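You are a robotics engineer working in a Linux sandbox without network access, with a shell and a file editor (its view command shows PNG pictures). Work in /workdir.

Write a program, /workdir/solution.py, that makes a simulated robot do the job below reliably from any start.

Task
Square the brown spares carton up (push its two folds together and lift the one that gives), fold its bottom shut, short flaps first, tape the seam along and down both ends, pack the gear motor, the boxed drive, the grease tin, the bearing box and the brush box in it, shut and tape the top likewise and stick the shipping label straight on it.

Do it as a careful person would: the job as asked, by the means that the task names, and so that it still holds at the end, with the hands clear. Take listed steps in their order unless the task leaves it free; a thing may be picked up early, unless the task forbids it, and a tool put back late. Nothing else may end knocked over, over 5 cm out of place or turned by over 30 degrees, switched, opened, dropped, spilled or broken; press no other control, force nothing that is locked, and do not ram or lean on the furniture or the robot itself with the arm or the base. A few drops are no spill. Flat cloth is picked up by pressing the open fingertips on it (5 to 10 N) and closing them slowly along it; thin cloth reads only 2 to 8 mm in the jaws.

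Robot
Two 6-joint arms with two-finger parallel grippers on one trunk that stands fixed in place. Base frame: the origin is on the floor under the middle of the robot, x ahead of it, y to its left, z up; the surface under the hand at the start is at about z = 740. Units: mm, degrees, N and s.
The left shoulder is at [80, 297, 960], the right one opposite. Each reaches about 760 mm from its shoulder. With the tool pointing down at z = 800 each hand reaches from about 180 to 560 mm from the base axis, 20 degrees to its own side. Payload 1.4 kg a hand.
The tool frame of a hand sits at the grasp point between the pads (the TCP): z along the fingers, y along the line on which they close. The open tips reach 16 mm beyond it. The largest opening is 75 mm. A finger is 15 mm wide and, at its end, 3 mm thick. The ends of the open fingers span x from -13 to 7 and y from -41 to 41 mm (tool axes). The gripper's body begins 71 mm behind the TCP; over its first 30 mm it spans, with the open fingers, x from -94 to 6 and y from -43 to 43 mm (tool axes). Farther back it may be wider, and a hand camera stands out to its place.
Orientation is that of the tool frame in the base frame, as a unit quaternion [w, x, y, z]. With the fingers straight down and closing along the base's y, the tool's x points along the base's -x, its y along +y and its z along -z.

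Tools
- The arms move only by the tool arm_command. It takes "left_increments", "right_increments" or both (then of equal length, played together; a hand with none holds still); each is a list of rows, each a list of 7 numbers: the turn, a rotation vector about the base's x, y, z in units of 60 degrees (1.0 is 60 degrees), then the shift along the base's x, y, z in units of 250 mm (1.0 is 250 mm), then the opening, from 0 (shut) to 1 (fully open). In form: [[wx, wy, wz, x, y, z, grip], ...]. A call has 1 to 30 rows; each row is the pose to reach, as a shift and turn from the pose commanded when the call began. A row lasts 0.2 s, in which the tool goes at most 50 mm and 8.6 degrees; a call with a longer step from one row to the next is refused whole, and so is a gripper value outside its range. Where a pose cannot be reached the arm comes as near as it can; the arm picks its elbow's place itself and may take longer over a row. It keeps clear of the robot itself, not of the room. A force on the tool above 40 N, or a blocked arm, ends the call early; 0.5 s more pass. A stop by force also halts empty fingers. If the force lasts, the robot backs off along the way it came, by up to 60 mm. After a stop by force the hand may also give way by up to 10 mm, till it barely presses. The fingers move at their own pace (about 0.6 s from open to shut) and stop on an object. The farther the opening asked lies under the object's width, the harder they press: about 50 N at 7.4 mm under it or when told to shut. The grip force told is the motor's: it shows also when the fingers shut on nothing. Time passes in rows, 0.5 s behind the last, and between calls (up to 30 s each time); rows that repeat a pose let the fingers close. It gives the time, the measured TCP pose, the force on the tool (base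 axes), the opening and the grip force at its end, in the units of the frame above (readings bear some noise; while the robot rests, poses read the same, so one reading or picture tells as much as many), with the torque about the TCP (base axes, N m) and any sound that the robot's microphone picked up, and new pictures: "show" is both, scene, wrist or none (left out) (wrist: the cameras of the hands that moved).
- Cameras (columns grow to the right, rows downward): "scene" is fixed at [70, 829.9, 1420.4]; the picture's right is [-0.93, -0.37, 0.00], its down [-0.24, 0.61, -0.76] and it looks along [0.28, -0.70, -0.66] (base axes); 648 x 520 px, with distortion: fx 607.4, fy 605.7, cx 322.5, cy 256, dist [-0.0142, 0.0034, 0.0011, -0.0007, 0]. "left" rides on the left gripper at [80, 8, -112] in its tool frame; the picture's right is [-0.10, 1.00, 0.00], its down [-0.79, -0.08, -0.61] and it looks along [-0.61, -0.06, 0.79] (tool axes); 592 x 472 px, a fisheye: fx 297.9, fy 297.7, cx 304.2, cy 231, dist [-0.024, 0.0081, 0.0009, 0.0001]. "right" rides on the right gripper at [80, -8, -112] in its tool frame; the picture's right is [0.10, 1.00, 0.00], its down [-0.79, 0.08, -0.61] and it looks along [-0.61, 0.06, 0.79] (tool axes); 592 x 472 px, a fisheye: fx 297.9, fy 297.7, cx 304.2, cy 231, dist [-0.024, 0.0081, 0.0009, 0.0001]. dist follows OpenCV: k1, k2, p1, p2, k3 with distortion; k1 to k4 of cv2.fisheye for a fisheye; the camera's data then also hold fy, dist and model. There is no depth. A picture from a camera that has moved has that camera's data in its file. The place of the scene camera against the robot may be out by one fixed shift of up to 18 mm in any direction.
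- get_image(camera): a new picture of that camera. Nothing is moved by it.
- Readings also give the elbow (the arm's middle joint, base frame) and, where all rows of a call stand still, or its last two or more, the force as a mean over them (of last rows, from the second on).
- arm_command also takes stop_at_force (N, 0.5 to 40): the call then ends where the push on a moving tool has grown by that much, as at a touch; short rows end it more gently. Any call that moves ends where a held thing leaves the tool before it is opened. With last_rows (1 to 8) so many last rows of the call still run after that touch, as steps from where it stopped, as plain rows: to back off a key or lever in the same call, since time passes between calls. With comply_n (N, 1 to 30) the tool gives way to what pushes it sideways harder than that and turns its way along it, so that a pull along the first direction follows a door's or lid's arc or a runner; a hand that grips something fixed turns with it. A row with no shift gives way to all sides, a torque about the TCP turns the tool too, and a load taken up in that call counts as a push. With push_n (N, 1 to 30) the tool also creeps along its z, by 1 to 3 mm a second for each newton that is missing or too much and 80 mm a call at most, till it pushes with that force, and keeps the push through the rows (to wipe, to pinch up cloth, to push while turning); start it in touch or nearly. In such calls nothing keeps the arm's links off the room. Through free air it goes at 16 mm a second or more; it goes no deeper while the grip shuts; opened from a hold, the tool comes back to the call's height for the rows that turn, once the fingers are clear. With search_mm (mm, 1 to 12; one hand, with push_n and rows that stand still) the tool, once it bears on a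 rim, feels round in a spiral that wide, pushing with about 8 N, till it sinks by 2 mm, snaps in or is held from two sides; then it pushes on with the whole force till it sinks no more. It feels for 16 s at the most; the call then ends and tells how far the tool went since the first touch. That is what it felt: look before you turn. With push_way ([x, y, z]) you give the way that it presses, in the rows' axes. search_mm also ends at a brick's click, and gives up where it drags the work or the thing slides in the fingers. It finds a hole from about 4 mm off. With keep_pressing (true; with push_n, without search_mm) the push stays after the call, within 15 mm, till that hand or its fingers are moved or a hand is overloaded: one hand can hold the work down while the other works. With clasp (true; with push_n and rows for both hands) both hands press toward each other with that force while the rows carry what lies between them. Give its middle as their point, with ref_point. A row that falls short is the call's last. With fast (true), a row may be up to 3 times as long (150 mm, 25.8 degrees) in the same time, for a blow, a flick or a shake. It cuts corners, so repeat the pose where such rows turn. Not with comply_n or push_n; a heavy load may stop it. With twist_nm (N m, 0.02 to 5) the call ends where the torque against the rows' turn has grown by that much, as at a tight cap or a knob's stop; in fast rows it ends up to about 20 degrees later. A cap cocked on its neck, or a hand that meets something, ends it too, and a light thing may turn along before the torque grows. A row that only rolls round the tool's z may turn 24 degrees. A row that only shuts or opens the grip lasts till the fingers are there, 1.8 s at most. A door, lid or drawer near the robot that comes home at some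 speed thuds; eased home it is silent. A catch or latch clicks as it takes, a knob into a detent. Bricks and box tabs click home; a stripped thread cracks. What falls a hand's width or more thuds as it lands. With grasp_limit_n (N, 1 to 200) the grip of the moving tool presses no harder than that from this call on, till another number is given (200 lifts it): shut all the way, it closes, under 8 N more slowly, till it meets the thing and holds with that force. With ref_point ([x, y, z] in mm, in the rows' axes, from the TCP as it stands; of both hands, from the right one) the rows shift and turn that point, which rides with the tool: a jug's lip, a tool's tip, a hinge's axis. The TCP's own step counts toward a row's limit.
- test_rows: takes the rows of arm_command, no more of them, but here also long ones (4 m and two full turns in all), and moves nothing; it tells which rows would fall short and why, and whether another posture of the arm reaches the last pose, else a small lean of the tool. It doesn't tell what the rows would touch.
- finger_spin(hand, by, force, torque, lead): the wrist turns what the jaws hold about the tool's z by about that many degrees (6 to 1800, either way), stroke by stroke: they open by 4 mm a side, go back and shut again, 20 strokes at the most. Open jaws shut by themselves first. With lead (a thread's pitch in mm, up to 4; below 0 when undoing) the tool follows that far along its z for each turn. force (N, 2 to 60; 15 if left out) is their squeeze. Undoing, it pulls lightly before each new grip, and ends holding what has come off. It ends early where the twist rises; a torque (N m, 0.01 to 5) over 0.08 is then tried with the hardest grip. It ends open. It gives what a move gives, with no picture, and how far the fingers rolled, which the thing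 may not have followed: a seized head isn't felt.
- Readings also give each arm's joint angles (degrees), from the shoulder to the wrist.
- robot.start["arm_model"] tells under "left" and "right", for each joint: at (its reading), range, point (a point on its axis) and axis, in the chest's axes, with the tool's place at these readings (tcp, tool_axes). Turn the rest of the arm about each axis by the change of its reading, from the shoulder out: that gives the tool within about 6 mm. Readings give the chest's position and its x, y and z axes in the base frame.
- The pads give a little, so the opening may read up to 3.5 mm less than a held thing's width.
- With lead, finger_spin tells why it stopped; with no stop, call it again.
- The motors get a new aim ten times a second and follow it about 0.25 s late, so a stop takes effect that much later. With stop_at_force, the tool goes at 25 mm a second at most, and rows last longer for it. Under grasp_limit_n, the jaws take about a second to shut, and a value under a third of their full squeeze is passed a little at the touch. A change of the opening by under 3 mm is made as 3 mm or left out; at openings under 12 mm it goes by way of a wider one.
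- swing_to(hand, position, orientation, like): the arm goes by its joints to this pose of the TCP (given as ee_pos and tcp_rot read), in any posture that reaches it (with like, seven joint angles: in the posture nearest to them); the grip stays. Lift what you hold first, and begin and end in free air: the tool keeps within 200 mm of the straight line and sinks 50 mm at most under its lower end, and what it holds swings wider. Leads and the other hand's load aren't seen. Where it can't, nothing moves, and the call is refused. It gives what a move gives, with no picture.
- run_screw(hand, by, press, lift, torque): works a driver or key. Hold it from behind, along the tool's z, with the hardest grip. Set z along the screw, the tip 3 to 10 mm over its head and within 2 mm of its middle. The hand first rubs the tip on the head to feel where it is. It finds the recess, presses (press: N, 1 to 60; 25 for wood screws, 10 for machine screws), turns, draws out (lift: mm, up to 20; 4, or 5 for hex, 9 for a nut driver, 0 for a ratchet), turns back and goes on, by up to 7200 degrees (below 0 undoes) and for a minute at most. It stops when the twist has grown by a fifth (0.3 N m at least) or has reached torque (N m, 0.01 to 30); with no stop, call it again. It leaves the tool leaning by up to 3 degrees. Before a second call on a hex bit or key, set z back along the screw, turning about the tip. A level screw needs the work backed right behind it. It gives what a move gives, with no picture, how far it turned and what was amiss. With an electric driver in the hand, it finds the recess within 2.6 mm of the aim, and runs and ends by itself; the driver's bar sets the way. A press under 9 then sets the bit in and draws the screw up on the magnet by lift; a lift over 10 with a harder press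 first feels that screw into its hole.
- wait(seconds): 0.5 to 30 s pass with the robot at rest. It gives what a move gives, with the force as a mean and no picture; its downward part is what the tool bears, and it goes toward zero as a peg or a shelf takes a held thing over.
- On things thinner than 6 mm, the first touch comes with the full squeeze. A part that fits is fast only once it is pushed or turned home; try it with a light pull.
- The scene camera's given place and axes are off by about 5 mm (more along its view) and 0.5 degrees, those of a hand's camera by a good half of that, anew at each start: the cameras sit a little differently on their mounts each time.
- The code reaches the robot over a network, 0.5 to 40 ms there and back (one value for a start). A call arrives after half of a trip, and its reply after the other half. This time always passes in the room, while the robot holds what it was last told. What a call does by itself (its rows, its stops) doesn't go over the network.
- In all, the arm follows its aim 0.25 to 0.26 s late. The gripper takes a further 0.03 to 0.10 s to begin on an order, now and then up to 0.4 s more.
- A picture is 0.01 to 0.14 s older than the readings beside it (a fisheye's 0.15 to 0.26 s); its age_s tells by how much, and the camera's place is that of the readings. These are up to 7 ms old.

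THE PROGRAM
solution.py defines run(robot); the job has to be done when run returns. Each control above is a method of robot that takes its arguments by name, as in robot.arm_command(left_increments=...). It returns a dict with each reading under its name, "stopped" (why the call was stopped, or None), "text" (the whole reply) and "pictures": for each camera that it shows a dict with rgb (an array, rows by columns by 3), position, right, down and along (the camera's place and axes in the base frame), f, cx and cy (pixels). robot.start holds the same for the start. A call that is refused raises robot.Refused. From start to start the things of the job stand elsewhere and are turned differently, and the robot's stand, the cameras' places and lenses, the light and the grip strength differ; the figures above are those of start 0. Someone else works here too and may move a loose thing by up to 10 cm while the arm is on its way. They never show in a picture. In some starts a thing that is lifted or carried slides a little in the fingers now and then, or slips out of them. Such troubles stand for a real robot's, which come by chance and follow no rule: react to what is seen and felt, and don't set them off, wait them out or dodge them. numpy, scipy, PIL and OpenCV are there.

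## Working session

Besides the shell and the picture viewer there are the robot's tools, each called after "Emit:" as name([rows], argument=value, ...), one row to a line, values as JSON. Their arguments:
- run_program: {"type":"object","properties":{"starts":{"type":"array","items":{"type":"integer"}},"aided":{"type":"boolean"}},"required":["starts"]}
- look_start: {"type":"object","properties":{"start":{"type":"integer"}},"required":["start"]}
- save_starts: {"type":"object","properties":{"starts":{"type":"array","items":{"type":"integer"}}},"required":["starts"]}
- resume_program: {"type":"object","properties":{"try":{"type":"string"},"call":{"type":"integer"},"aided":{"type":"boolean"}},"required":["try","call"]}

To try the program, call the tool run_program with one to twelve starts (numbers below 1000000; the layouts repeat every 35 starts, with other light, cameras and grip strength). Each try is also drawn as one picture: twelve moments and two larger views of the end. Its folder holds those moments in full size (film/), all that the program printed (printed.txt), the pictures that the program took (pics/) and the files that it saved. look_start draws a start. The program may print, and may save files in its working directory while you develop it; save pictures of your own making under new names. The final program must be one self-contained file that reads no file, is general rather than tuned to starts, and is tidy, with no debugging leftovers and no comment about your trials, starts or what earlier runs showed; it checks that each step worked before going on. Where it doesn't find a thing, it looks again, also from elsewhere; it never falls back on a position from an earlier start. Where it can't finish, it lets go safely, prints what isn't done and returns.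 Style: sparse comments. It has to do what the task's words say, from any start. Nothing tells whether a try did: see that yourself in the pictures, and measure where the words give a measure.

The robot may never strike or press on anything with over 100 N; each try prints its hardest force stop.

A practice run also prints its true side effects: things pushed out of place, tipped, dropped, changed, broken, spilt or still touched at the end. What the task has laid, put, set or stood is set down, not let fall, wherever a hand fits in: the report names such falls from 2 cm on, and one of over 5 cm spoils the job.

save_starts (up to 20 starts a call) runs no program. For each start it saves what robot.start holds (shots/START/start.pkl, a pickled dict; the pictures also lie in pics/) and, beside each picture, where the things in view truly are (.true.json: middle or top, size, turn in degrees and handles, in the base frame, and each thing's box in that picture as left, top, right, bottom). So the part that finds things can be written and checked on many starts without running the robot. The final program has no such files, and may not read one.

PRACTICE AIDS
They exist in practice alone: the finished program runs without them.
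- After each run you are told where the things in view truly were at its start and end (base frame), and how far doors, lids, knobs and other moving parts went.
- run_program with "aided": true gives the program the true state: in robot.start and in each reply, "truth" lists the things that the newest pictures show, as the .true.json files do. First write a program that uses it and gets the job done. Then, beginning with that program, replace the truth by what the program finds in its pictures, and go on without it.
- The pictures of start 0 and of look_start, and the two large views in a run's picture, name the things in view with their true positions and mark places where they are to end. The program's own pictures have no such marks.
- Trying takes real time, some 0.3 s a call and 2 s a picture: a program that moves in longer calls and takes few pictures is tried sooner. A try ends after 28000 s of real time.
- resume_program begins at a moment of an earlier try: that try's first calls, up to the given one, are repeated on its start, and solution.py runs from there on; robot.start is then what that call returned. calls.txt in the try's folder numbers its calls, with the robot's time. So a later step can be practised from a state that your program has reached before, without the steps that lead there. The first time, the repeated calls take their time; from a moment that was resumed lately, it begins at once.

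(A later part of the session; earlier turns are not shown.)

```bash
cd /workdir; cat src/core.py src/arms.py
```

```text
"""Set up the brown spares carton, tape its bottom, pack it, tape its top and label it."""
from itertools import product

import cv2
import numpy as np
from scipy.optimize import least_squares
from scipy.spatial.transform import Rotation

X, Y, Z = EYE = np.eye(3)
HANDS = ('left', 'right')
SIDE = {'left': 1, 'right': -1}
OTHER = {'left': 'right', 'right': 'left'}
TABLE = 740.0
TIP = 16.0
LIMITS = np.array([[-148, 173], [-88, 118], [2, 175], [-88, 88], [2, 178], [-118, 118]], float)
STIFFNESS = np.array([80, 80, 80, 10, 10, 10.0])  # N m per radian


class Failed(Exception):
    """A step did not work."""


# Geometry. Most of these functions take whole batches.

def vec(*a):
    return np.stack(np.broadcast_arrays(*a), -1).astype(float)


def dot(a, b):
    return (a * b).sum(-1)


def norm(a):
    return np.sqrt(dot(a, a))


def unit(a):
    return a / np.maximum(norm(a), 1e-9)[..., None]


def sin(deg):
    return np.sin(np.radians(deg))


def cos(deg):
    return np.cos(np.radians(deg))


def heading(deg):
    return vec(cos(deg), sin(deg), 0)


def azimuth(a):
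    return np.degrees(np.arctan2(a[..., 1], a[..., 0]))


def wrap(deg, period=360):
    return (deg + period / 2) % period - period / 2


def rot(axis, deg):
    w = unit(axis) * np.radians(deg)[..., None]
    return Rotation.from_rotvec(w.reshape(-1, 3)).as_matrix().reshape(*w.shape, 3)


def turn_between(A, B):
    """The rotation vector, in degrees, that takes A to B."""
    return Rotation.from_matrix(B @ np.swapaxes(A, -1, -2)).as_rotvec(degrees=True)


def apply(R, a):
    return dot(R, np.asarray(a)[..., None, :])


def frame(z, x):
    """Tool axes with the fingers along z and the camera's side toward x."""
    z = unit(z)
    x = unit(x - dot(x, z)[..., None] * z)
    x, z = np.broadcast_arrays(x, z)
    return np.stack([x, np.cross(z, x), z], -1)


def aimed(az, tilt, roll=0):
    """Fingers leaning from straight down toward az; with no roll the camera is underneath."""
    return rot(Z, az) @ rot(-Y, tilt) @ frame(-Z, -X) @ rot(Z, roll)


def search(score, lo, hi, size=240, rounds=7, first=None):
    """Maximises a batched score within bounds."""
    rng = np.random.default_rng(1)
    lo, hi = np.asarray(lo, float), np.asarray(hi, float)
    x = rng.uniform(lo, hi, (3 * size, len(lo)))
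    if first is not None:
        x = np.vstack([first, x])
    s = score(x)
    for k in range(rounds):
        best = np.argsort(-s)[:size // 12]
        step = (hi - lo) * .1 * .04 ** (k / rounds)
        new = np.clip(x[rng.choice(best, size)] + step * rng.normal(size=(size, len(lo))), lo, hi)
        x, s = np.vstack([x[best], new]), np.concatenate([s[best], score(new)])
    return x[np.argmax(s)], s.max()


# The arms' kinematics and shape.

def joints_for(hand, p, R):
    """Joint angles for a tool pose, and the degrees left to the nearest stop (below 0: out of reach)."""
    s, x, z = SIDE[hand], R[..., 0], R[..., 2]
    w = p - 166.3 * z - 44 * x - vec(60, 300 * s, 960)
    az = azimuth(w)
    e = heading(az)
    pitch = wrap(np.degrees(np.arctan2(dot(z, e), z[..., 2])) - 135) + 135
    r, h = dot(w, e) - 20 - 74 * sin(pitch), w[..., 2] - 74 * cos(pitch)
    c = (r * r + h * h - 264 ** 2 - 252.25 ** 2) / (2 * 264 * 252.25)
    bend = np.degrees(np.arccos(np.clip(c, -1, 1)))
    q2 = np.degrees(np.arctan2(r, h) - np.arctan2(252.25 * sin(bend), 264 + 252.25 * cos(bend)))
    out = np.degrees(np.arcsin(np.clip(dot(z, heading(az + 90)), -1, 1)))
    x0 = cos(pitch)[..., None] * e - sin(pitch)[..., None] * Z
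    roll = np.degrees(np.arctan2(dot(x, np.cross(z, x0)), dot(x, x0)))
    q = vec(-s * az, q2, bend + 13.76, pitch - q2 - bend - 13.76, 90 + s * out, -s * roll)
    room = np.minimum(q - LIMITS[:, 0], LIMITS[:, 1] - q).min(-1)
    return q, np.minimum(room, (bend - 10) / 2) - 100 * np.maximum(c - 1, 0)


def chain(hand, q):
    """Tool pose, and the six joints' points and axes, at the joint angles q."""
    s = SIDE[hand]
    q1, q2, q3, q4, q5, q6 = np.moveaxis(q, -1, 0)[..., None]
    e, n = heading(-s * q1[..., 0]), heading(90 - s * q1[..., 0])

    def way(t):
        return sin(t) * e + cos(t) * Z

    pitch = q2 + q3 + q4
    base = vec(60, 300 * s, 960) + 0 * e
    shoulder = base + 20 * e
    elbow = shoulder + 264 * way(q2)
    wrist = elbow + 252.25 * way(q2 + q3 - 13.76)
    w, x0 = wrist + 74 * way(pitch), way(pitch + 90)
    z = sin(q5) * way(pitch) - s * cos(q5) * n
    R = frame(z, cos(q6) * x0 - s * sin(q6) * np.cross(z, x0))
    points = np.stack([base, shoulder, elbow, wrist, w, w], -2)
    return w + 44 * R[..., 0] + 166.3 * z, R, points, np.stack([-s * Z + 0 * e, n, n, n, -s * x0, -s * z], -2)


def pressing(hand, p, R, *loads):
    """The pose to command so that the soft arm rests at (p, R) while it exerts the loads (force, point)."""
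    q, room = joints_for(hand, p, R)
    if room < -5:
        return p, R
    points, axes = chain(hand, q)[2:]
    torque = sum(dot(axes, np.cross(at - points, force)) for force, at in loads) / 1000
    return chain(hand, q + np.degrees(torque / STIFFNESS))[:2]


PALM = np.array([(x, y, -77, 12) for x in (-84, -57, -30, -3) for y in (-33, -11, 11, 33)]
                + [(-44, 0, z, 31) for z in (-110, -140, -170)] + [(-80, 0, -96, 15), (91, -8, -124, 22), (91, 8, -124, 22)]
                + [(x, 0, -122, 12) for x in (0, 22, 44, 66)], float)
FINGER = np.array([(x, r, z, r) for z, r, xs in ((14, 2, (-6, 5)), (2, 3.5, (-17, -7, 4)), (-12, 6, (-28, -14, 1)),
                                                 (-28, 8, (-42, -22, -1)), (-48, 11, (-80, -55, -30, -4))) for x in xs], float)


def hand_balls(opening, fingers=True):
    """The gripper as balls (x, y, z, radius) in the tool's axes."""
    one = FINGER + (0, opening / 2, 0, 0)
    return np.vstack([one, one * (1, -1, 1, 1), PALM]) if fingers else PALM


def arm_balls(hand, q, balls):
    """Centres and radii of the given balls, which ride on the tool, and of those of the arm."""
    p, R, at, axes = chain(hand, q)
    up = -SIDE[hand] * axes[..., 4, :]
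    shoulder, elbow, wrist, w = (at[..., k, :] for k in (1, 2, 3, 4))
    links = [(w + t * up, 31) for t in (15, -15, -45, -70)] + [(wrist + t * axes[..., 3, :], 33) for t in (-15, 15)]
    links += [(wrist + t * (elbow - wrist), 37) for t in np.linspace(.15, 1, 6)]
    links += [(elbow + t * (shoulder - elbow), 42) for t in (.2, .4, .6)]
    centres = np.concatenate([p[..., None, :] + balls[:, :3] @ np.swapaxes(R, -1, -2), np.stack([c for c, _ in links], -2)], -2)
    return centres, np.concatenate([balls[:, 3], [r for _, r in links]])


def block(centre, az, size):
    """An upright box on the table, as middle, axes and half sizes."""
    return vec(centre[0], centre[1], TABLE + size[2] / 2), rot(Z, az), np.array(size) / 2


def gaps(centres, radii, boxes):
    """The distance from each ball to the nearest box."""
    flat = centres.reshape(-1, 3).astype(np.float32)
    least = np.full(len(flat), 999, np.float32)
    for middle, axes, half in boxes:
        d = np.abs(np.float32(axes.T) @ flat.T - np.float32(middle @ axes)[:, None]) - np.float32(half)[:, None]
        least = np.minimum(least, np.sqrt((np.maximum(d, 0) ** 2).sum(0)) + np.minimum(d.max(0), 0))
    return least.reshape(centres.shape[:-1]) - radii


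def link_box(a, b, r):
    return (a + b) / 2, frame(b - a, X if abs(unit(b - a)[0]) < .9 else Y), vec(r, r, norm(b - a) / 2 + r / 2)


def arm_boxes(hand, p, R, opening):
    at, axes = chain(hand, joints_for(hand, p, R)[0])[2:]
    up = -SIDE[hand] * axes[4]
    parts = (((-10, 0, -6), (17, opening / 2 + 10, 22)), ((-44, 0, -56), (51, max(43, opening / 2 + 25), 30)),
             ((-44, 0, -140), (30, 30, 56)), ((46, 0, -124), (62, 24, 18)))
    return [(p + R @ vec(*c), R, vec(*half)) for c, half in parts] + [
        link_box(at[4] + 15 * up, at[4] - 74 * up, 34), link_box(at[2], at[3], 36), link_box(at[1], at[2], 40)]


TOP = (vec(400, 0, TABLE - 200), EYE, vec(1500, 1500, 200))
TRUNK = [(vec(60, 300 * s, 850), EYE, vec(50, 50, 115)) for s in (1, -1)] + [
    (vec(-80, 0, 1100), EYE, vec(55, 50, 400)), (vec(0, 0, 750), EYE, vec(148, 460, 98))]


def ease(hand, p, R, balls, boxes, joints=True):
    """How well poses can be taken: the least of the joints' room in degrees and the clearance in millimetres."""
    q, room = joints_for(hand, p, R)
    clear = gaps(*arm_balls(hand, q, balls), boxes).min(-1)
    return np.minimum(room, clear) if joints else clear


CAMERA = {h: vec(80, 8 * SIDE[h], -112) for h in HANDS}


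def tipped(point, R, grip=0):
    """The waypoint that puts the fingertips at a point."""
    return point - TIP * R[..., 2], R, grip


def pushing(hand, point, R, force, grip=0):
    return (*pressing(hand, *tipped(point, R)[:2], (force, point)), grip)


def between(A, B, f):
    w = turn_between(A, B)
    return rot(w, f * norm(w)) @ A


def reachable(hand, p, R, grip):
    q, room = joints_for(hand, p, R)
    return (p, R, grip) if room > 0 else (*chain(hand, np.clip(q, np.maximum(LIMITS[:, 0], (-180, -90, 24, -90, 0, -180)), LIMITS[:, 1]))[:2], grip)


class Arms:
    """Moves the arms through waypoints (place, axes, grip) and keeps their readings."""

    def __init__(self, robot):
        self.robot, self.read = robot, dict(robot.start)
        self.aim = {h: (*self.pose(h), min(1, self.opening(h) / 75)) for h in HANDS}

    def pose(self, hand):
        R = Rotation.from_quat(np.roll(self.read[hand + '_tcp_rot'], -1)).as_matrix()
        return np.array(self.read[hand + '_ee_pos'], float), R

    def tip(self, hand):
        p, R = self.pose(hand)
        return p + TIP * R[:, 2]

    def off(self, hand):
        return norm(self.pose(hand)[0] - self.aim[hand][0])

    def opening(self, hand):
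        return self.read[hand + '_opening']

    def ask(self, control, **args):
        reply = getattr(self.robot, control)(**args)
        self.read.update(reply)
        return reply

    def picture(self, hand):
        shot = self.ask('get_image', camera=hand)['pictures'][hand]
        return dict(shot, hand=hand, poses={h: (*self.pose(h), self.opening(h)) for h in HANDS})

    def rows(self, ways, speed, turn):
        rows = {h: [self.aim[h]] for h in ways}
        for i in range(max(map(len, ways.values()))):
            legs = {h: (rows[h][-1], reachable(h, *way[min(i, len(way) - 1)])) for h, way in ways.items()}
            need = max(max(norm(b[0] - a[0]) / speed, norm(turn_between(a[1], b[1])) / turn) for a, b in legs.values())
            n = max(1, int(np.ceil(need * 5 - 1e-6)))
            for h, (a, b) in legs.items():
                rows[h] += [(a[0] + (b[0] - a[0]) * k / n, between(a[1], b[1], k / n), b[2]) for k in range(1, n + 1)]
        return {h: r[1:] for h, r in rows.items()}

    def move(self, ways, speed=120, turn=35, hold=0, **options):
        """Plays a list of waypoints for each named hand. Tells whether an asked-for stop ended it."""
        rows = {h: r + r[-1:] * hold for h, r in self.rows(ways, speed, turn).items()}
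        for i in range(0, len(next(iter(rows.values()))), 30):
            args = {h + '_increments': [[*map(float, turn_between(self.aim[h][1], R) / 60), *map(float, (p - self.aim[h][0]) / 250), float(grip)]
                                        for p, R, grip in r[i:i + 30]] for h, r in rows.items()}
            reply = self.ask('arm_command', **args, **options)
            short = [h for h in rows if any(key.startswith(h + ' hand out of reach') for key in reply)]
            for h, r in rows.items():
                self.aim[h] = r[i:i + 30][-1]
                if reply['stopped'] or h in short:
                    self.aim[h] = (*self.pose(h), self.aim[h][2])
            if reply['stopped'] and 'stop_at_force' in options:
                return True
            if reply['stopped'] or short:
                raise Failed(reply['stopped'] or 'the %s hand fell short' % short[0])
        return False

    def both(self, pairs, **how):
        return self.move(dict(zip(HANDS, zip(*pairs))), **how)

    def lag(self, hand, most):
        """By how much the joints trail their command, as far as a force of `most` explains it."""
        q = joints_for(hand, *self.pose(hand))[0]
        lag = joints_for(hand, *self.aim[hand][:2])[0] - q
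        points, axes = chain(hand, q)[2:]
        give = np.cross(axes, self.tip(hand) - points) / 1000 / STIFFNESS[:, None]
        force = np.linalg.lstsq(give, np.radians(lag), rcond=None)[0]
        return lag * min(1, most / max(norm(force), 1e-6))

    def track(self, goals, within=4, tries=3, most=16, speed=60):
        """Takes hands to waypoints against a load, leading each by what it lags. Tells how far off they stay."""
        for _ in range(tries):
            self.move({h: [(*chain(h, joints_for(h, p, R)[0] + self.lag(h, most))[:2], grip)] for h, (p, R, grip) in goals.items()}, speed=speed)
            off = max(norm(self.tip(h) - p - TIP * R[:, 2]) for h, (p, R, _) in goals.items())
            if off < within:
                break
        return off

    def grip(self, hand, grip, hold=2, **options):
        self.move({hand: [(*self.aim[hand][:2], grip)]}, hold=hold, **options)
        return self.opening(hand)

    def shift(self, hand, by, **how):
        p, R, grip = self.aim[hand]
        self.move({hand: [(p + by, R, grip)]}, **how)

    def route(self, hand, goal, balls, boxes):
        """Joint angles along a clear way to the goal."""
        a, b = joints_for(hand, *self.aim[hand][:2])[0], joints_for(hand, *goal[:2])[0]
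        t = np.linspace(0, 1, 25)
        bumps = np.stack([np.interp(t, (0, .2, .8, 1), y) for y in ((0, 1, 0, 0), (0, 0, 1, 0))], 1)

        def joints(x):
            return a + t[:, None] * (b - a) + bumps @ x.reshape(-1, 2, 6)

        ends = gaps(*arm_balls(hand, np.stack([a, b]), balls), boxes).min(-1) - 2
        wanted = np.minimum(35, np.minimum(ends[0] + 120 * t, ends[1] + 120 * (1 - t)))

        def lack(q):
            stops = np.minimum(q - LIMITS[:, 0], LIMITS[:, 1] - q).min(-1)
            room = np.minimum(stops, q[..., 2] - 24)
            clear = gaps(*arm_balls(hand, q, balls), boxes).min(-1)
            return np.maximum(np.maximum(wanted - clear, 4 * (min(3, room[0, 0], room[0, -1]) - room)), 0).max(-1)

        def score(x):
            q = joints(x)
            return -lack(q) - .03 * norm(np.diff(q, axis=1) * (3, 3, 3, 1.5, 1.5, .7)).sum(-1)

        x = np.zeros(12)
        if lack(joints(x))[0] > 3:
            span = np.tile((25, 45, 45, 40, 30, 40), 2)
            x = search(score, -span, span, size=96, rounds=8, first=x)[0]
            if lack(joints(x))[0] > 25:
                raise Failed('no clear way for the %s hand' % hand)
        return joints(x)[0]

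    def travel(self, goals, boxes, loads=None, speed=220):
        """Takes hands through free air to their waypoints, together where they stay well apart."""
        ways = {}
        for hand, goal in goals.items():
            other = OTHER[hand]
            p, R, grip = goals[other] if other in ways else self.aim[other]
            balls = hand_balls(75 * max(goal[2], self.aim[hand][2]))
            balls = np.vstack([balls, loads[hand]]) if loads and hand in loads else balls
            q = self.route(hand, goal, balls, [TOP] + TRUNK + boxes + arm_boxes(other, p, R, 75 * grip))
            ways[hand] = q, balls
        if len(ways) == 2:
            (a, ra), (b, rb) = (arm_balls(h, *ways[h]) for h in HANDS)
            if (norm(a[:, :, None] - b[:, None]) - ra[:, None] - rb).min() > 40:
                return self.follow({h: w[0] for h, w in ways.items()}, goals, speed)
        for hand, (q, _) in ways.items():
            self.follow({hand: q}, goals, speed)

    def follow(self, joints, goals, speed):
        t = np.linspace(0, 24, 241)
        poses = {h: chain(h, np.stack([np.interp(t, range(25), j) for j in q.T], 1))[:2] for h, q in joints.items()}
        time = np.max([np.maximum(norm(np.diff(p, axis=0)) / speed, norm(turn_between(R[:-1], R[1:])) / 39) for p, R in poses.values()], 0)
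        time = np.concatenate([[0], np.cumsum(time)])
        at = np.searchsorted(time, np.linspace(0, time[-1], int(time[-1] * 5) + 2)[1:-1])
        self.move({h: [(p[i], R[i], goals[h][2]) for i in at] + [goals[h]] for h, (p, R) in poses.items()}, speed=245, turn=42)

    def viewpoint(self, hand, target, boxes, az, tilt, far, other=None, grip=0):
        """A waypoint whose camera sees the target from about that direction and distance."""
        p, R, g = other or self.aim[OTHER[hand]]
        boxes = [TOP] + TRUNK + boxes + arm_boxes(OTHER[hand], p, R, 75 * g)
        now = joints_for(hand, *self.aim[hand][:2])[0]

        def poses(x):
            V = aimed(az + x[:, 0], tilt + x[:, 1], x[:, 2])
            R = V @ rot(Y, 19)
            return target - (far + x[:, 3:]) * V[..., 2] - apply(R, CAMERA[hand]), R

        def score(x):
            q, room = joints_for(hand, *poses(x))
            clear = gaps(*arm_balls(hand, q, hand_balls(75 * grip)), boxes).min(-1)
            cost = .1 * np.abs(x[:, 0]) + .3 * np.abs(x[:, 1]) + .05 * np.abs(x[:, 3]) + .05 * np.abs(q - now).max(-1)
            return 3 * np.minimum(np.minimum(room - 5, clear - 35), 0) - cost

        p, R = poses(search(score, (-60, -20, -180, -100), (60, 20, 180, 100), size=120)[0][None])
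        return p[0], R[0], grip
```

```bash
cd /workdir; cat src/world.py src/dev.py src/mk.py
```

```text
# The things of the job. Sizes are given along their own direction, across it, and upward.

GOODS = ('gear motor', 'boxed drive', 'grease tin', 'bearing box', 'brush box')
SIZES = {'gear motor': (92, 40, 40), 'boxed drive': (85, 50, 32), 'grease tin': (50, 50, 40), 'bearing box': (42, 42, 28),
         'brush box': (56, 36, 22), 'label feeder': (118, 120, 75), 'flat carton': (261, 392, 13), 'tube': (261, 237, 167),
         'lying carton': (185, 167, 237)}
GUN_PARTS = (((-92, -17, 29), (61, 14, 15)), ((30, 9, 29), (60, 54, 29)), ((117, -33, 29), (37, 30, 29)))
LABEL = vec(114, 76, 0)
HALF = vec(118.5, 83.5, 0)
FLAP = 80.0
STANDING, UPRIGHT, FLOOR = 921.5, 841.0, 747.0
# Where each of the goods is to lie, from the carton's middle: away from the robot, and to its left.
SLOTS = dict(zip(GOODS, ((42, -58), (38, 58), (-36, -74), (-36, 72), (-34, 0))))
LEANS = np.arange(-25, 66, 5.0)
SQUEEZE = dict(zip(GOODS, (30, 16, 22, 14, 12)))


class Thing:
    def __init__(self, name, centre, az, base=TABLE):
        self.name, self.centre, self.az = name, vec(centre[0], centre[1], base), az

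    def at(self, u, v=0, z=0):
        return self.centre + apply(rot(Z, self.az), vec(u, v, z))

    def boxes(self):
        if self.name == 'tape gun':
            return [(self.at(*c), rot(Z, self.az), vec(*half)) for c, half in GUN_PARTS]
        label = [(self.at(-26, 0, 75), rot(Z, self.az), LABEL / 2 + Z)] if self.name == 'label feeder' else []
        size = vec(*SIZES[self.name])
        return [(self.at(0, 0, size[2] / 2), rot(Z, self.az), size / 2)] + label


class Carton(Thing):
    """The carton on end. Its direction is that of the seam; even flaps are the short ones, and 90 degrees is shut."""

    def __init__(self, centre, az, hinge, flaps=(0, 0, 0, 0)):
        super().__init__('carton', centre, az)
        self.hinge, self.flaps = hinge, np.array(flaps, float)

    def out(self, k):
        return heading(self.az + 90 * k)

    def facing(self, way):
        return max(range(4), key=lambda k: self.out(k) @ way)

    def crease(self, k):
        return self.centre + (HALF[k % 2] - 1.8) * self.out(k) + (self.hinge - TABLE - 3.8 * (1 - k % 2)) * Z

    def boxes(self, thick=1.8):
        """Walls and flaps; what they are made thicker by is added outside."""
        boxes = []
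        for k in range(4):
            R, top, width = rot(Z, self.az + 90 * k), self.crease(k), HALF[1 - k % 2]
            F = R @ rot(-Y, self.flaps[k])
            boxes += [(top - (top[2] - TABLE) / 2 * Z + (thick - 1.8) * R[:, 0], R, vec(thick, width, (top[2] - TABLE) / 2)),
                      (top + F @ vec(thick - 1.8, 0, FLAP / 2), F, vec(thick, width - 5, FLAP / 2))]
        return boxes


# The tape gun: where it is held, its roller and its centre of mass, and its shape as balls.
HANDLE, ROLLER, GUN_MASS = vec(-55, -17, 20), vec(141, -50, 29), vec(20, -10, 29)
GUN_WEIGHT, ROLLER_RADIUS = 3.8, 13.0
GUN_BALLS = np.array([(x, -17, 29, 17) for x in range(-138, -30, 26)] + [(37 + 26 * cos(a), 8 + 26 * sin(a), 29, 29) for a in range(0, 360, 45)]
                     + [(x, y, z, 14) for x, y in ((95, -18), (95, -45), (118, -22), (141, -50), (141, -14)) for z in (14, 44)], float)
WORKING_GRIP = aimed(180, 0)


import pickle, base64, json
np.set_printoptions(precision=1, suppress=True, linewidth=200)
PARTS = {'left wall': ((-116.7,0,0), None), 'right wall': ((116.7,0,0), None), 'back wall': ((0,0,81.7), None), 'carton': ((0,0,-81.7), None)}
for e_, s_ in (('bottom', -1), ('top', 1)):
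    PARTS.update({'left %s flap' % e_: ((-116.7,46.7*s_,0), (0,0,-s_)), 'right %s flap' % e_: ((116.7,46.7*s_,0), (0,0,s_)),
                  'front %s flap' % e_: ((0,50.5*s_,-81.7), (s_,0,0)), 'back %s flap' % e_: ((0,50.5*s_,81.7), (-s_,0,0))})
def merged(shots):
    return {t['name'].replace('brown spares ', '').replace('carton ', '').replace('red ', ''): t for s in shots for t in s['truth'] or []}
def cpose(t):
    M, W = [], []
    for k, v in t.items():
        if k in PARTS:
            p, a = PARTS[k]
            if a is None: M.append(p); W.append(v['centre'])
            else:
                for s in (-50, 50): M.append(vec(*p) + s * vec(*a)); W.append(vec(*v['pivot']) + s * vec(*v['axis']))
    M, W = np.array(M, float), np.array(W, float)
    if len(M) < 3: return None
    R = Rotation.align_vectors(W - W.mean(0), M - M.mean(0))[0].as_matrix()
    return W.mean(0) - R @ M.mean(0), R
def true_thing(name, t):
    az = t['yaw'] + (0 if name == 'tape gun' else 90)
    return Thing(name, t['centre'], wrap(az, 180) if name != 'tape gun' else az)
def true_carton(t, old):
    c, A = cpose(t); end = 'top' if A[2, 1] > 0 else 'bottom'
    az = old.az + wrap(azimuth(A[:, 0]) - old.az, 180)
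    new = Carton(c, az, old.hinge, old.flaps)
    for name, way in (('left', -A[:, 0]), ('right', A[:, 0]), ('front', -A[:, 2]), ('back', A[:, 2])):
        if '%s %s flap' % (name, end) in t: new.flaps[new.facing(way)] = t['%s %s flap' % (name, end)]['now']
    return new
def describe(t):
    r = cpose(t)
    if r is None: return 'unseen'
    c, A = r; w = [v['now'] for k, v in t.items() if k.endswith('t wall')][:1]
    fl = ' '.join('%s=%d' % (''.join(x[0] for x in k.split()[:2]), v['now']) for k, v in sorted(t.items()) if 'flap' in k and abs(v['now']) > 2)
    return 'c%s az%.0f tip%.0f lean%.0f w%s %s' % (np.round(c), wrap(azimuth(A[:, 2]) + 45, 180) + 45, np.degrees(np.arccos(np.clip(-A[2, 1], -1, 1))), np.degrees(np.arcsin(A[2, 2])), w, fl)


class DevArms(Arms):
    def picture(self, hand):
        s = Arms.picture(self, hand); s['truth'] = self.read.get('truth'); s['time'] = self.read['time_s']; s['tag'] = LOG['tag']
        LOG['shots'].append(dict(s, rgb=cv2.imencode('.png', s['rgb'])[1], belief=pickle.dumps(plain(LOG['job']))))
        return s
    def ask(self, control, **args):
        r = Arms.ask(self, control, **args)
        for ln in r.get('text', '').split('\n'):
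            if (ln.split(':')[0] not in r or ' hand ' in ln.split(':')[0] or 'sound' in ln or ln.startswith('stopped')) and 'joints allow' not in ln and ln.strip() and ln != 'taken':
                print('   >> %.0f' % r['time_s'], ln[:60], ln[60:][-70:])
        return r


def plain(job):
    def pack(v):
        if isinstance(v, Thing): return ('#', type(v).__name__, dict(vars(v)))
        if isinstance(v, list): return [pack(x) for x in v]
        return {k: pack(x) for k, x in v.items()} if isinstance(v, dict) else v
    return pack({k: v for k, v in vars(job).items() if k != 'arms'})
def unpack(v):
    if isinstance(v, tuple) and len(v) == 3 and isinstance(v[0], str) and v[0] == '#':
        o = object.__new__(globals()[v[1]]); o.__dict__.update(v[2]); return o
    if isinstance(v, list): return [unpack(x) for x in v]
    return {k: unpack(x) for k, x in v.items()} if isinstance(v, dict) else v
LOG = dict(shots=[], marks=[], tag='')


class Dev(Job):
    def __init__(self, robot):
        Job.__init__(self, robot); self.arms = DevArms(robot); LOG['job'] = self
    def note(self, *a):
        print(' ', *[np.round(x, 1) if isinstance(x, float) else x for x in a])
    def watch(self, tag='', cam='scene'):
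        if not WATCH: return
        t = merged([dict(truth=self.arms.ask('get_image', camera=cam).get('truth')) if cam == 'scene' else self.arms.picture(cam)])
        print('  ~', tag, describe(t), *[('%s%s' % (h[0], np.round(self.arms.pose(h)[0] - self.arms.aim[h][0]))) for h in HANDS])
        return t
    def spy(self, t, goal):
        if not t: return
        c, A = cpose(t); o = []
        for h in HANDS:
            p, R = self.arms.pose(h); f = p + TIP * R[:, 2] - 37.5 * R[:, 1] * np.sign(R[2, 1]); o += [np.round(f - goal), np.round((f - c) @ A)]
        print('     ', *o)
    def find_all(self, shots):
        t = merged(shots); c = t['carton']; az = c['yaw'] + 90
        things = {k: true_thing(k, t[k]) for k in GOODS + ('tape gun', 'label feeder') if k in t}
        things['carton'] = Thing('flat carton', vec(*c['centre']) - 80 * heading(az + 90), az)
        if len(things) < 8: print('MISSING', [k for k in GOODS + ('tape gun', 'label feeder') if k not in t])
        return Thing('edge', vec(c['centre'][0] - 170, c['centre'][1] - 800, 0), 0), things
    def look_at_folds(self):
        LOG['tag'] = 'folds'; [self.arms.picture(h) for h in HANDS]
    def see_gun(self):
        LOG['tag'] = 'gun'; t = merged([self.arms.picture('right')]); old = self.things['tape gun']; new = self.things['tape gun'] = true_thing('tape gun', t['tape gun'])
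        print('  gun', new.centre[:2], new.az, 'guess', old.centre[:2], round(old.az))
    def see_thing(self, hand, name):
        LOG['tag'] = name; t = merged([self.arms.picture(hand)]); old = self.things[name]
        if name not in t: return False
        new = self.things[name] = true_thing(name, t[name])
        new.az = old.az + wrap(new.az - old.az, 90)
        if norm(new.centre - old.centre) > 3: print('  thing', new.centre[:2], new.az, 'guess', old.centre[:2], round(old.az))
        return True
    def find_thing(self, name):
        LOG['tag'] = 'find'; t = merged(self.look(self.things[name].centre)); self.things[name] = true_thing(name, t[name])
    def aim_gun(self):
        LOG['tag'] = 'aim'; s = self.arms.picture('left'); t = merged([s]); g = t['tape gun']; G = self.arms.pose('right')[1] @ self.gun_grip.T
        if 'handles' not in g: return 0 * Z
        d = unit(vec(*g['handles'][0]) - vec(*g['centre'])); e = unit(G @ vec(-93.4, -17, 0))
        T = rot(np.cross(e, d), np.degrees(np.arccos(e @ d))) @ G; c = self.carton; A = rot(Z, c.az); now = cpose(t)
        err = (vec(*g['centre']) + T @ vec(141, -50, 0) - self.roller() + ((c.centre - now[0]) * (1, 1, 0) if now else 0)) @ A
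        print('  aim', err); return err
    def see_tube(self):
        LOG['tag'] = 'tube'; t = merged(self.look(self.carton.at(-30, 0, 110))); c, A = cpose(t); print('  tube', describe(t), 'guess', self.carton.centre[:2], round(self.carton.az))
        self.things['carton'] = Thing('tube', c, azimuth(A[:, 1]))
    def see_lying(self):
        LOG['tag'] = 'lying'; t = merged(self.look(self.carton.at(-40, 0, 170), 400)); c, A = cpose(t); print('  lying', describe(t), 'guess', self.carton.centre[:2], round(self.carton.az))
        self.things['carton'] = Thing('lying carton', c + 38.5 * A[:, 1], azimuth(-A[:, 1]))
    def see_carton(self):
        LOG['tag'] = 'carton'; c = self.carton; t = merged(self.look(c.at(0, 0, c.hinge - TABLE))); print('  carton', describe(t), 'guess', c.centre[:2], round(c.az))
        new = self.things['carton'] = true_carton(t, c)
        for k, g in enumerate(self.packed):
            if g.name in t and k == len(self.packed) - 1 and "pack" in LOG["step"]:
                print('    ', g.name, np.round((vec(*t[g.name]['centre']) - new.centre) @ rot(Z, new.az - 90)), t[g.name]['yaw'], 'plan', np.round((g.centre - c.centre) @ rot(Z, c.az - 90))[:2], {k: v for k, v in t[g.name].items() if 'tilt' in k or 'lean' in k})


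def run(robot):
    job = Dev(robot); first = 0
    if RESUME:
        first, state, job.arms.aim = pickle.loads(base64.b64decode(RESUME)); job.__dict__.update(unpack(state))
    try:
        for k, (name, step) in enumerate(job.steps()):
            if first <= k < LAST:
                LOG["tag"] = LOG["step"] = name; print('[%d] %s t=%.0f' % (k, name, job.arms.read['time_s'])); step()
                LOG['marks'].append((k + 1, job.arms.read['time_s'], pickle.dumps((k + 1, plain(job), job.arms.aim))))
    except Failed as e:
        import traceback; print('FAILED', e, [f.name + ':%d' % f.lineno for f in traceback.extract_tb(e.__traceback__)][1:4])
    finally:
        pickle.dump({k: v for k, v in LOG.items() if k != 'job'}, open('log.pkl', 'wb'))
#!/usr/bin/env python3
# mk.py [-r RUN STEP] [-l LAST] [-w] [extra.py]: builds the practice solution.py
import sys,glob,pickle,base64,os,py_compile
os.chdir('/workdir/src'); a=sys.argv[1:]; res=''; last=99
if '-r' in a:
    i=a.index('-r'); d=sorted(glob.glob('/workdir/runs/%s*'%a[i+1]))[0]; m=[m for m in pickle.load(open(d+'/log.pkl','rb'))['marks'] if m[0]==int(a[i+2])][0]
    res=base64.b64encode(m[2]).decode(); print(d.split('/')[-1],'call',[l.split()[0] for l in open(d+'/calls.txt') if l.split()[0].isdigit() and abs(float(l.split()[1])-m[1])<.06][-1])
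if '-l' in a: last=int(a[a.index('-l')+1])
fs=[f for f in ('core.py','arms.py','world.py','eyes.py','job.py','dev.py') if os.path.exists(f)]+[f for f in a if f.endswith('.py')]
open('/workdir/solution.py','w').write(''.join(open(f).read() for f in fs)+'\nRESUME=%r\nLAST=%d\nWATCH=%r\n'%(res,last,'-w' in a))
py_compile.compile('/workdir/solution.py',doraise=True)
```

```bash
cd /workdir; sed -n 290,460p src/job.py; ls runs | tail -30; ls dev data shots
```

```text
        self.carton.flaps[1::2] = 50
        self.see_carton()

    def pinning(self, along, force=0, up=0):
        """The left hand's open fingers on both long flaps."""
        c = self.carton
        return pushing('left', c.at(along, 0, c.hinge - TABLE + 3.5 + up), aimed(c.az, 29), -force * Z, 1)

    def hold_shut(self):
        arms = self.arms
        self.travel(left=self.pinning(-50, up=75))
        for height in (45, 22, 5, 2):
            arms.track({'left': self.pinning(-50, up=height)}, tries=1)
        self.note('held', arms.read['left_contact_force'])
        arms.move({'left': [self.pinning(-50, 20)]}, speed=40)
        self.carton.flaps[:] = 90
        self.watch('held')

    # Taping

    def holding(self, roller, G, force=0 * Z, weight=GUN_WEIGHT, grip=0):
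        """The right hand's waypoint for a place of the gun's roller and a direction of its axes."""
        loads = (force, roller), (weight * Z, roller + G @ (GUN_MASS - ROLLER))
        return (*pressing('right', roller + G @ (HANDLE - ROLLER), G @ self.gun_grip, *loads), grip)

    def roller(self):
        p, R = self.arms.pose('right')
        return p + R @ self.gun_grip.T @ (ROLLER - HANDLE)

    def gun_load(self):
        return {'right': np.column_stack([(GUN_BALLS[:, :3] - HANDLE) @ self.gun_grip, GUN_BALLS[:, 3]])}

    def carrying_grip(self):
        gun = self.things['tape gun']
        lean = self.best('right', lambda x: (gun.at(*HANDLE) + vec(0, 90)[:, None] * Z + 0 * x[..., None], aimed(gun.az + vec(0, 0), x)),
                         [20], [45], 52, ['tape gun'], lambda x: .1 * x[:, 0], 12)[0][0]
        return aimed(0, lean)

    def take_gun(self, grip):
        arms, self.gun_grip = self.arms, grip

        def at(lift, weight, opening):
            gun = self.things['tape gun']
            return self.holding(gun.at(*ROLLER) + lift * Z, rot(Z, gun.az), weight=weight, grip=opening)

        self.travel(right=at(90, 0, .7))
        self.see_gun()
        arms.move({'right': [at(60, 0, .7), at(0, 0, .7)]}, speed=80)
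        arms.track({'right': at(0, 0, .7)}, within=2, tries=1, most=3)
        if not 17 < arms.grip('right', 0, hold=3, grasp_limit_n=200) < 27:
            raise Failed('the gun is not between the fingers')
        arms.move({'right': [at(5, GUN_WEIGHT, 0), at(80, GUN_WEIGHT, 0)]}, speed=80)
        return self.things.pop('tape gun')

    def put_gun(self, place):
        def at(lift, weight=GUN_WEIGHT, opening=0):
            return self.holding(place.at(*ROLLER) + lift * Z, rot(Z, place.az), weight=weight, grip=opening)

        self.travel(right=at(80), loads=self.gun_load())
        self.arms.move({'right': [at(12)]}, speed=90)
        self.arms.move({'right': [at(0), at(0, 0)]}, speed=35)
        self.arms.grip('right', .7)
        self.arms.move({'right': [at(90, 0, .7)]})
        self.things['tape gun'] = place

    def parking_place(self, grip):
        """Where the gun can be laid down with the given grip and taken again with the working one."""
        work, boxes = self.work_place(), self.boxes('tape gun', 'carton')

        def score(x):
            G = rot(Z, x[:, 2:])
            centre = vec(x[:, :1], x[:, 1:2], TABLE)
            balls = centre + apply(G, GUN_BALLS[:, :3])
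            handle = centre + apply(G, HANDLE) + vec(0, 90)[:, None] * Z
            reach = [ease('right', handle, (G @ g).repeat(2, 1), hand_balls(52), TRUNK + boxes).min(-1) for g in (grip, WORKING_GRIP)]
            clear = gaps(balls, GUN_BALLS[:, 3], boxes).min(-1)
            apart = (norm((balls - work)[..., :2]) - GUN_BALLS[:, 3]).min(-1) - 165
            inside = self.on_table(balls[:, 5:]).min(-1) - 20
            rooms = np.stack([2.5 * reach[0], 2.5 * reach[1], clear, apart, inside])
            return np.minimum(rooms.min(0), 30) + .1 * np.minimum(rooms, 70).sum(0)

        x, room = search(score, (200, -750, -150), (700, -100, 130), size=480)
        self.note('park', x, room)
        return Thing('tape gun', x, x[2])

    def on_table(self, points):
        local = (points - self.edge.centre) @ rot(Z, self.edge.az)
        return np.minimum(local[..., 0], local[..., 1])

    def turn_gun(self):
        """Lays the gun down turned, because the hand can take the working grip only from there."""
        self.first_grip = self.carrying_grip()
        place = self.parking_place(self.first_grip)
        self.gun_home = self.take_gun(self.first_grip)
        self.put_gun(place)

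    def tape(self):
        """Tapes up the far end, along the seam and down the near end, where tipping the gun cuts the tape."""
        arms, c = self.arms, self.carton
        A, top, wall = rot(Z, c.az), c.at(0, 0, c.hinge + 3.5 - TABLE), HALF[0] + ROLLER_RADIUS
        miss = np.zeros(3)  # where the roller is, less where it is read

        def at(along, up, tilt, push=0, press=0):
            G = A @ rot(-Y, np.float64(tilt)) @ np.column_stack([-Z, X, -Y])
            return self.holding(top + A @ (vec(along, 0, up) - miss), G, A @ vec(push, 0, -press))

        def go(*stages, speed=35, **how):
            arms.move({'right': [at(*stage) for stage in stages]}, speed=speed, **how)
            self.note(stages[-1], (self.roller() - top) @ A + miss)

        def feel(axis, place):
            miss[axis] = place - (self.roller() - top) @ A[:, axis]

        place = self.take_gun(WORKING_GRIP)
        self.travel(right=at(140, 40, 0), loads=self.gun_load())
        miss[1:] = self.aim_gun()[1:]
        go((160, 10, 0), (160, -40, 0), speed=80)
        go((wall, -40, 0, -6))
        feel(0, wall)
        go((wall, -40, 0, -8), hold=2)
        self.watch('wall')
        go((wall, 0, 0, -6), (wall + 2, 32, 0), (104, 30, 5), (102, 13, 8, 0, 7))
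        feel(2, 13)
        self.watch('top')
        arms.move({'left': [self.pinning(-85, 14)], 'right': [at(60, 13, 10, 0, 7)]}, speed=35)
        miss[1] = self.aim_gun()[1]
        go((20, 13, 12, 0, 7))
        (held, R), lean, pin = arms.pose('left'), aimed(c.az - 45, 45), top + A @ vec(25, 35, 0)
        arms.move({'left': [(held + 25 * Z, R, 1)]}, speed=60)
        arms.move({'left': [(held + 35 * Z + 150 * A[:, 1], R, 0), tipped(top + A @ vec(40, 150, 40), lean)]})
        miss[0] = 0
        go((-40, 13, 35, 0, 7), (-85, 13, 48, 0, 7))
        feel(2, 13)
        arms.move({'left': [tipped(pin + 20 * Z, lean), tipped(pin, lean), pushing('left', pin, lean, -20 * Z)]}, speed=70)
        self.watch('pinned')
        go((-120, 13, 48, 0, 6), (-158, 13, 48), (-158, -13, 48), (-wall, -13, 48, 5))
        feel(0, -wall)
        go((-wall, -47, 48, 6))
        go((-wall, -43, 26, 6), turn=15, hold=1)
        self.watch('cut')
        go((-165, -40, 30), (-175, 0, 40), (-160, 45, 40), speed=60)
        arms.move({'left': [tipped(pin + 20 * Z, lean), tipped(pin + 80 * Z + 100 * A[:, 1], lean)]})
        self.put_gun(place)
        self.see_carton()

    # Turning over

    def lay_down(self):
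        """Clasps the carton by a top corner and rolls it over its far edge, so that its open end faces the robot."""
        arms, c, place = self.arms, self.carton, self.work_place()
        u, v = c.out(0), c.out(1)
        start, end = c.at(-96), place + 100 * u + max(0, 140 - self.on_table(place)) * X
        # Each stage: the share of the way, the distance short of the end, the height, and the hands' roll.
        share, back, height, roll = np.array([(0, 0, 162, 0), (.3, 160, 215, 8), (.7, 170, 255, 16), (1, 180, 280, 22), (1, 150, 266, 22),
                                              (1, 100, 258, 22), (1, 50, 241, 22), (1, 0, 216, 22)], float).T
        pivots = start + share[:, None] * (end - back[:, None] * u - start) + height[:, None] * Z

        def poses(x, s):
            """The pad of the lower finger meets the wall with its edge, which holds and yet lets the carton swing."""
            R = rot(v, x[:, :1] + roll) @ aimed(c.az - 90 * s, x[:, 1:2], -90 * s) @ rot(-Y, x[:, 2:])
            return pivots + s * HALF[1] * v - TIP * R[..., 2] + 37.5 * R[..., 1] * np.sign(R[..., 2:, 1]), R

        ways = {}
        for h in HANDS:
            x, room = self.best(h, lambda x: poses(x, SIDE[h]), (-60, 30, -10), (10, 34, 15), 75, ['carton'],
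                                lambda x: np.abs(x - (-30, 32, 4)) @ (.1, .2, .2))
            self.note('clasp', h, x, room)
            ways[SIDE[h]] = h, *(a[0] for a in poses(x[None], SIDE[h]))

        def at(k, gap=0, force=0, up=0):
            return [(*pressing(h, p[k] + gap * s * v + up * Z, R[k], (-force * s * v, pivots[k] + HALF[1] * s * v)), 1) for s, (h, p, R) in ways.items()]
063_start5
064_start5
065_start5
066_start5
067_start5
068_start5
069_start5
070_start5
071_start5
072_start5
073_start5
074_start5
075_start5
076_start5
077_start5
078_start5
079_start5
080_start5
081_start5
082_start5
083_start5
084_start5
085_start5
086_start5
087_start5
088_start5
089_start5
090_start5
091_start5
092_start5
data:
survey0.pkl
survey2.pkl

dev:
L.py
camerr.py
cart.py
dry.py
drypatch.py
e1.py
e10.py
e11.py
e12.py
e13.py
e14.py
e15.py
e16.py
e17.py
e18.py
e19.py
e2.py
e20.py
e21.py
e22.py
e23.py
e24.py
e3.py
e4.py
e5.py
e6.py
e7.py
e8.py
e9.py
flip.py
fold.py
geo.py
gunlib.py
kin.py
lay.py
lib0.py
mk.sh
mont.py
opt.py
optl.py
ortho.py
plan.py
pr.sh
rect.py
resume.py
rs.py
s1.py
s10.py
s11.py
s12.py
s13.py
s14.py
s2.py
s3.py
s4.py
s5.py
s6.py
s7.py
s8.py
s9.py
sh.py
shape.py
sil.py
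sq.py
t1.py
top.py
trk.py
x1.py
x2.py

shots:
0
1
10
11
12
13
14
15
16
17
18
19
2
20
21
22
23
24
25
26
27
28
29
3
30
31
32
33
34
35
36
4
5
6
7
8
9
```

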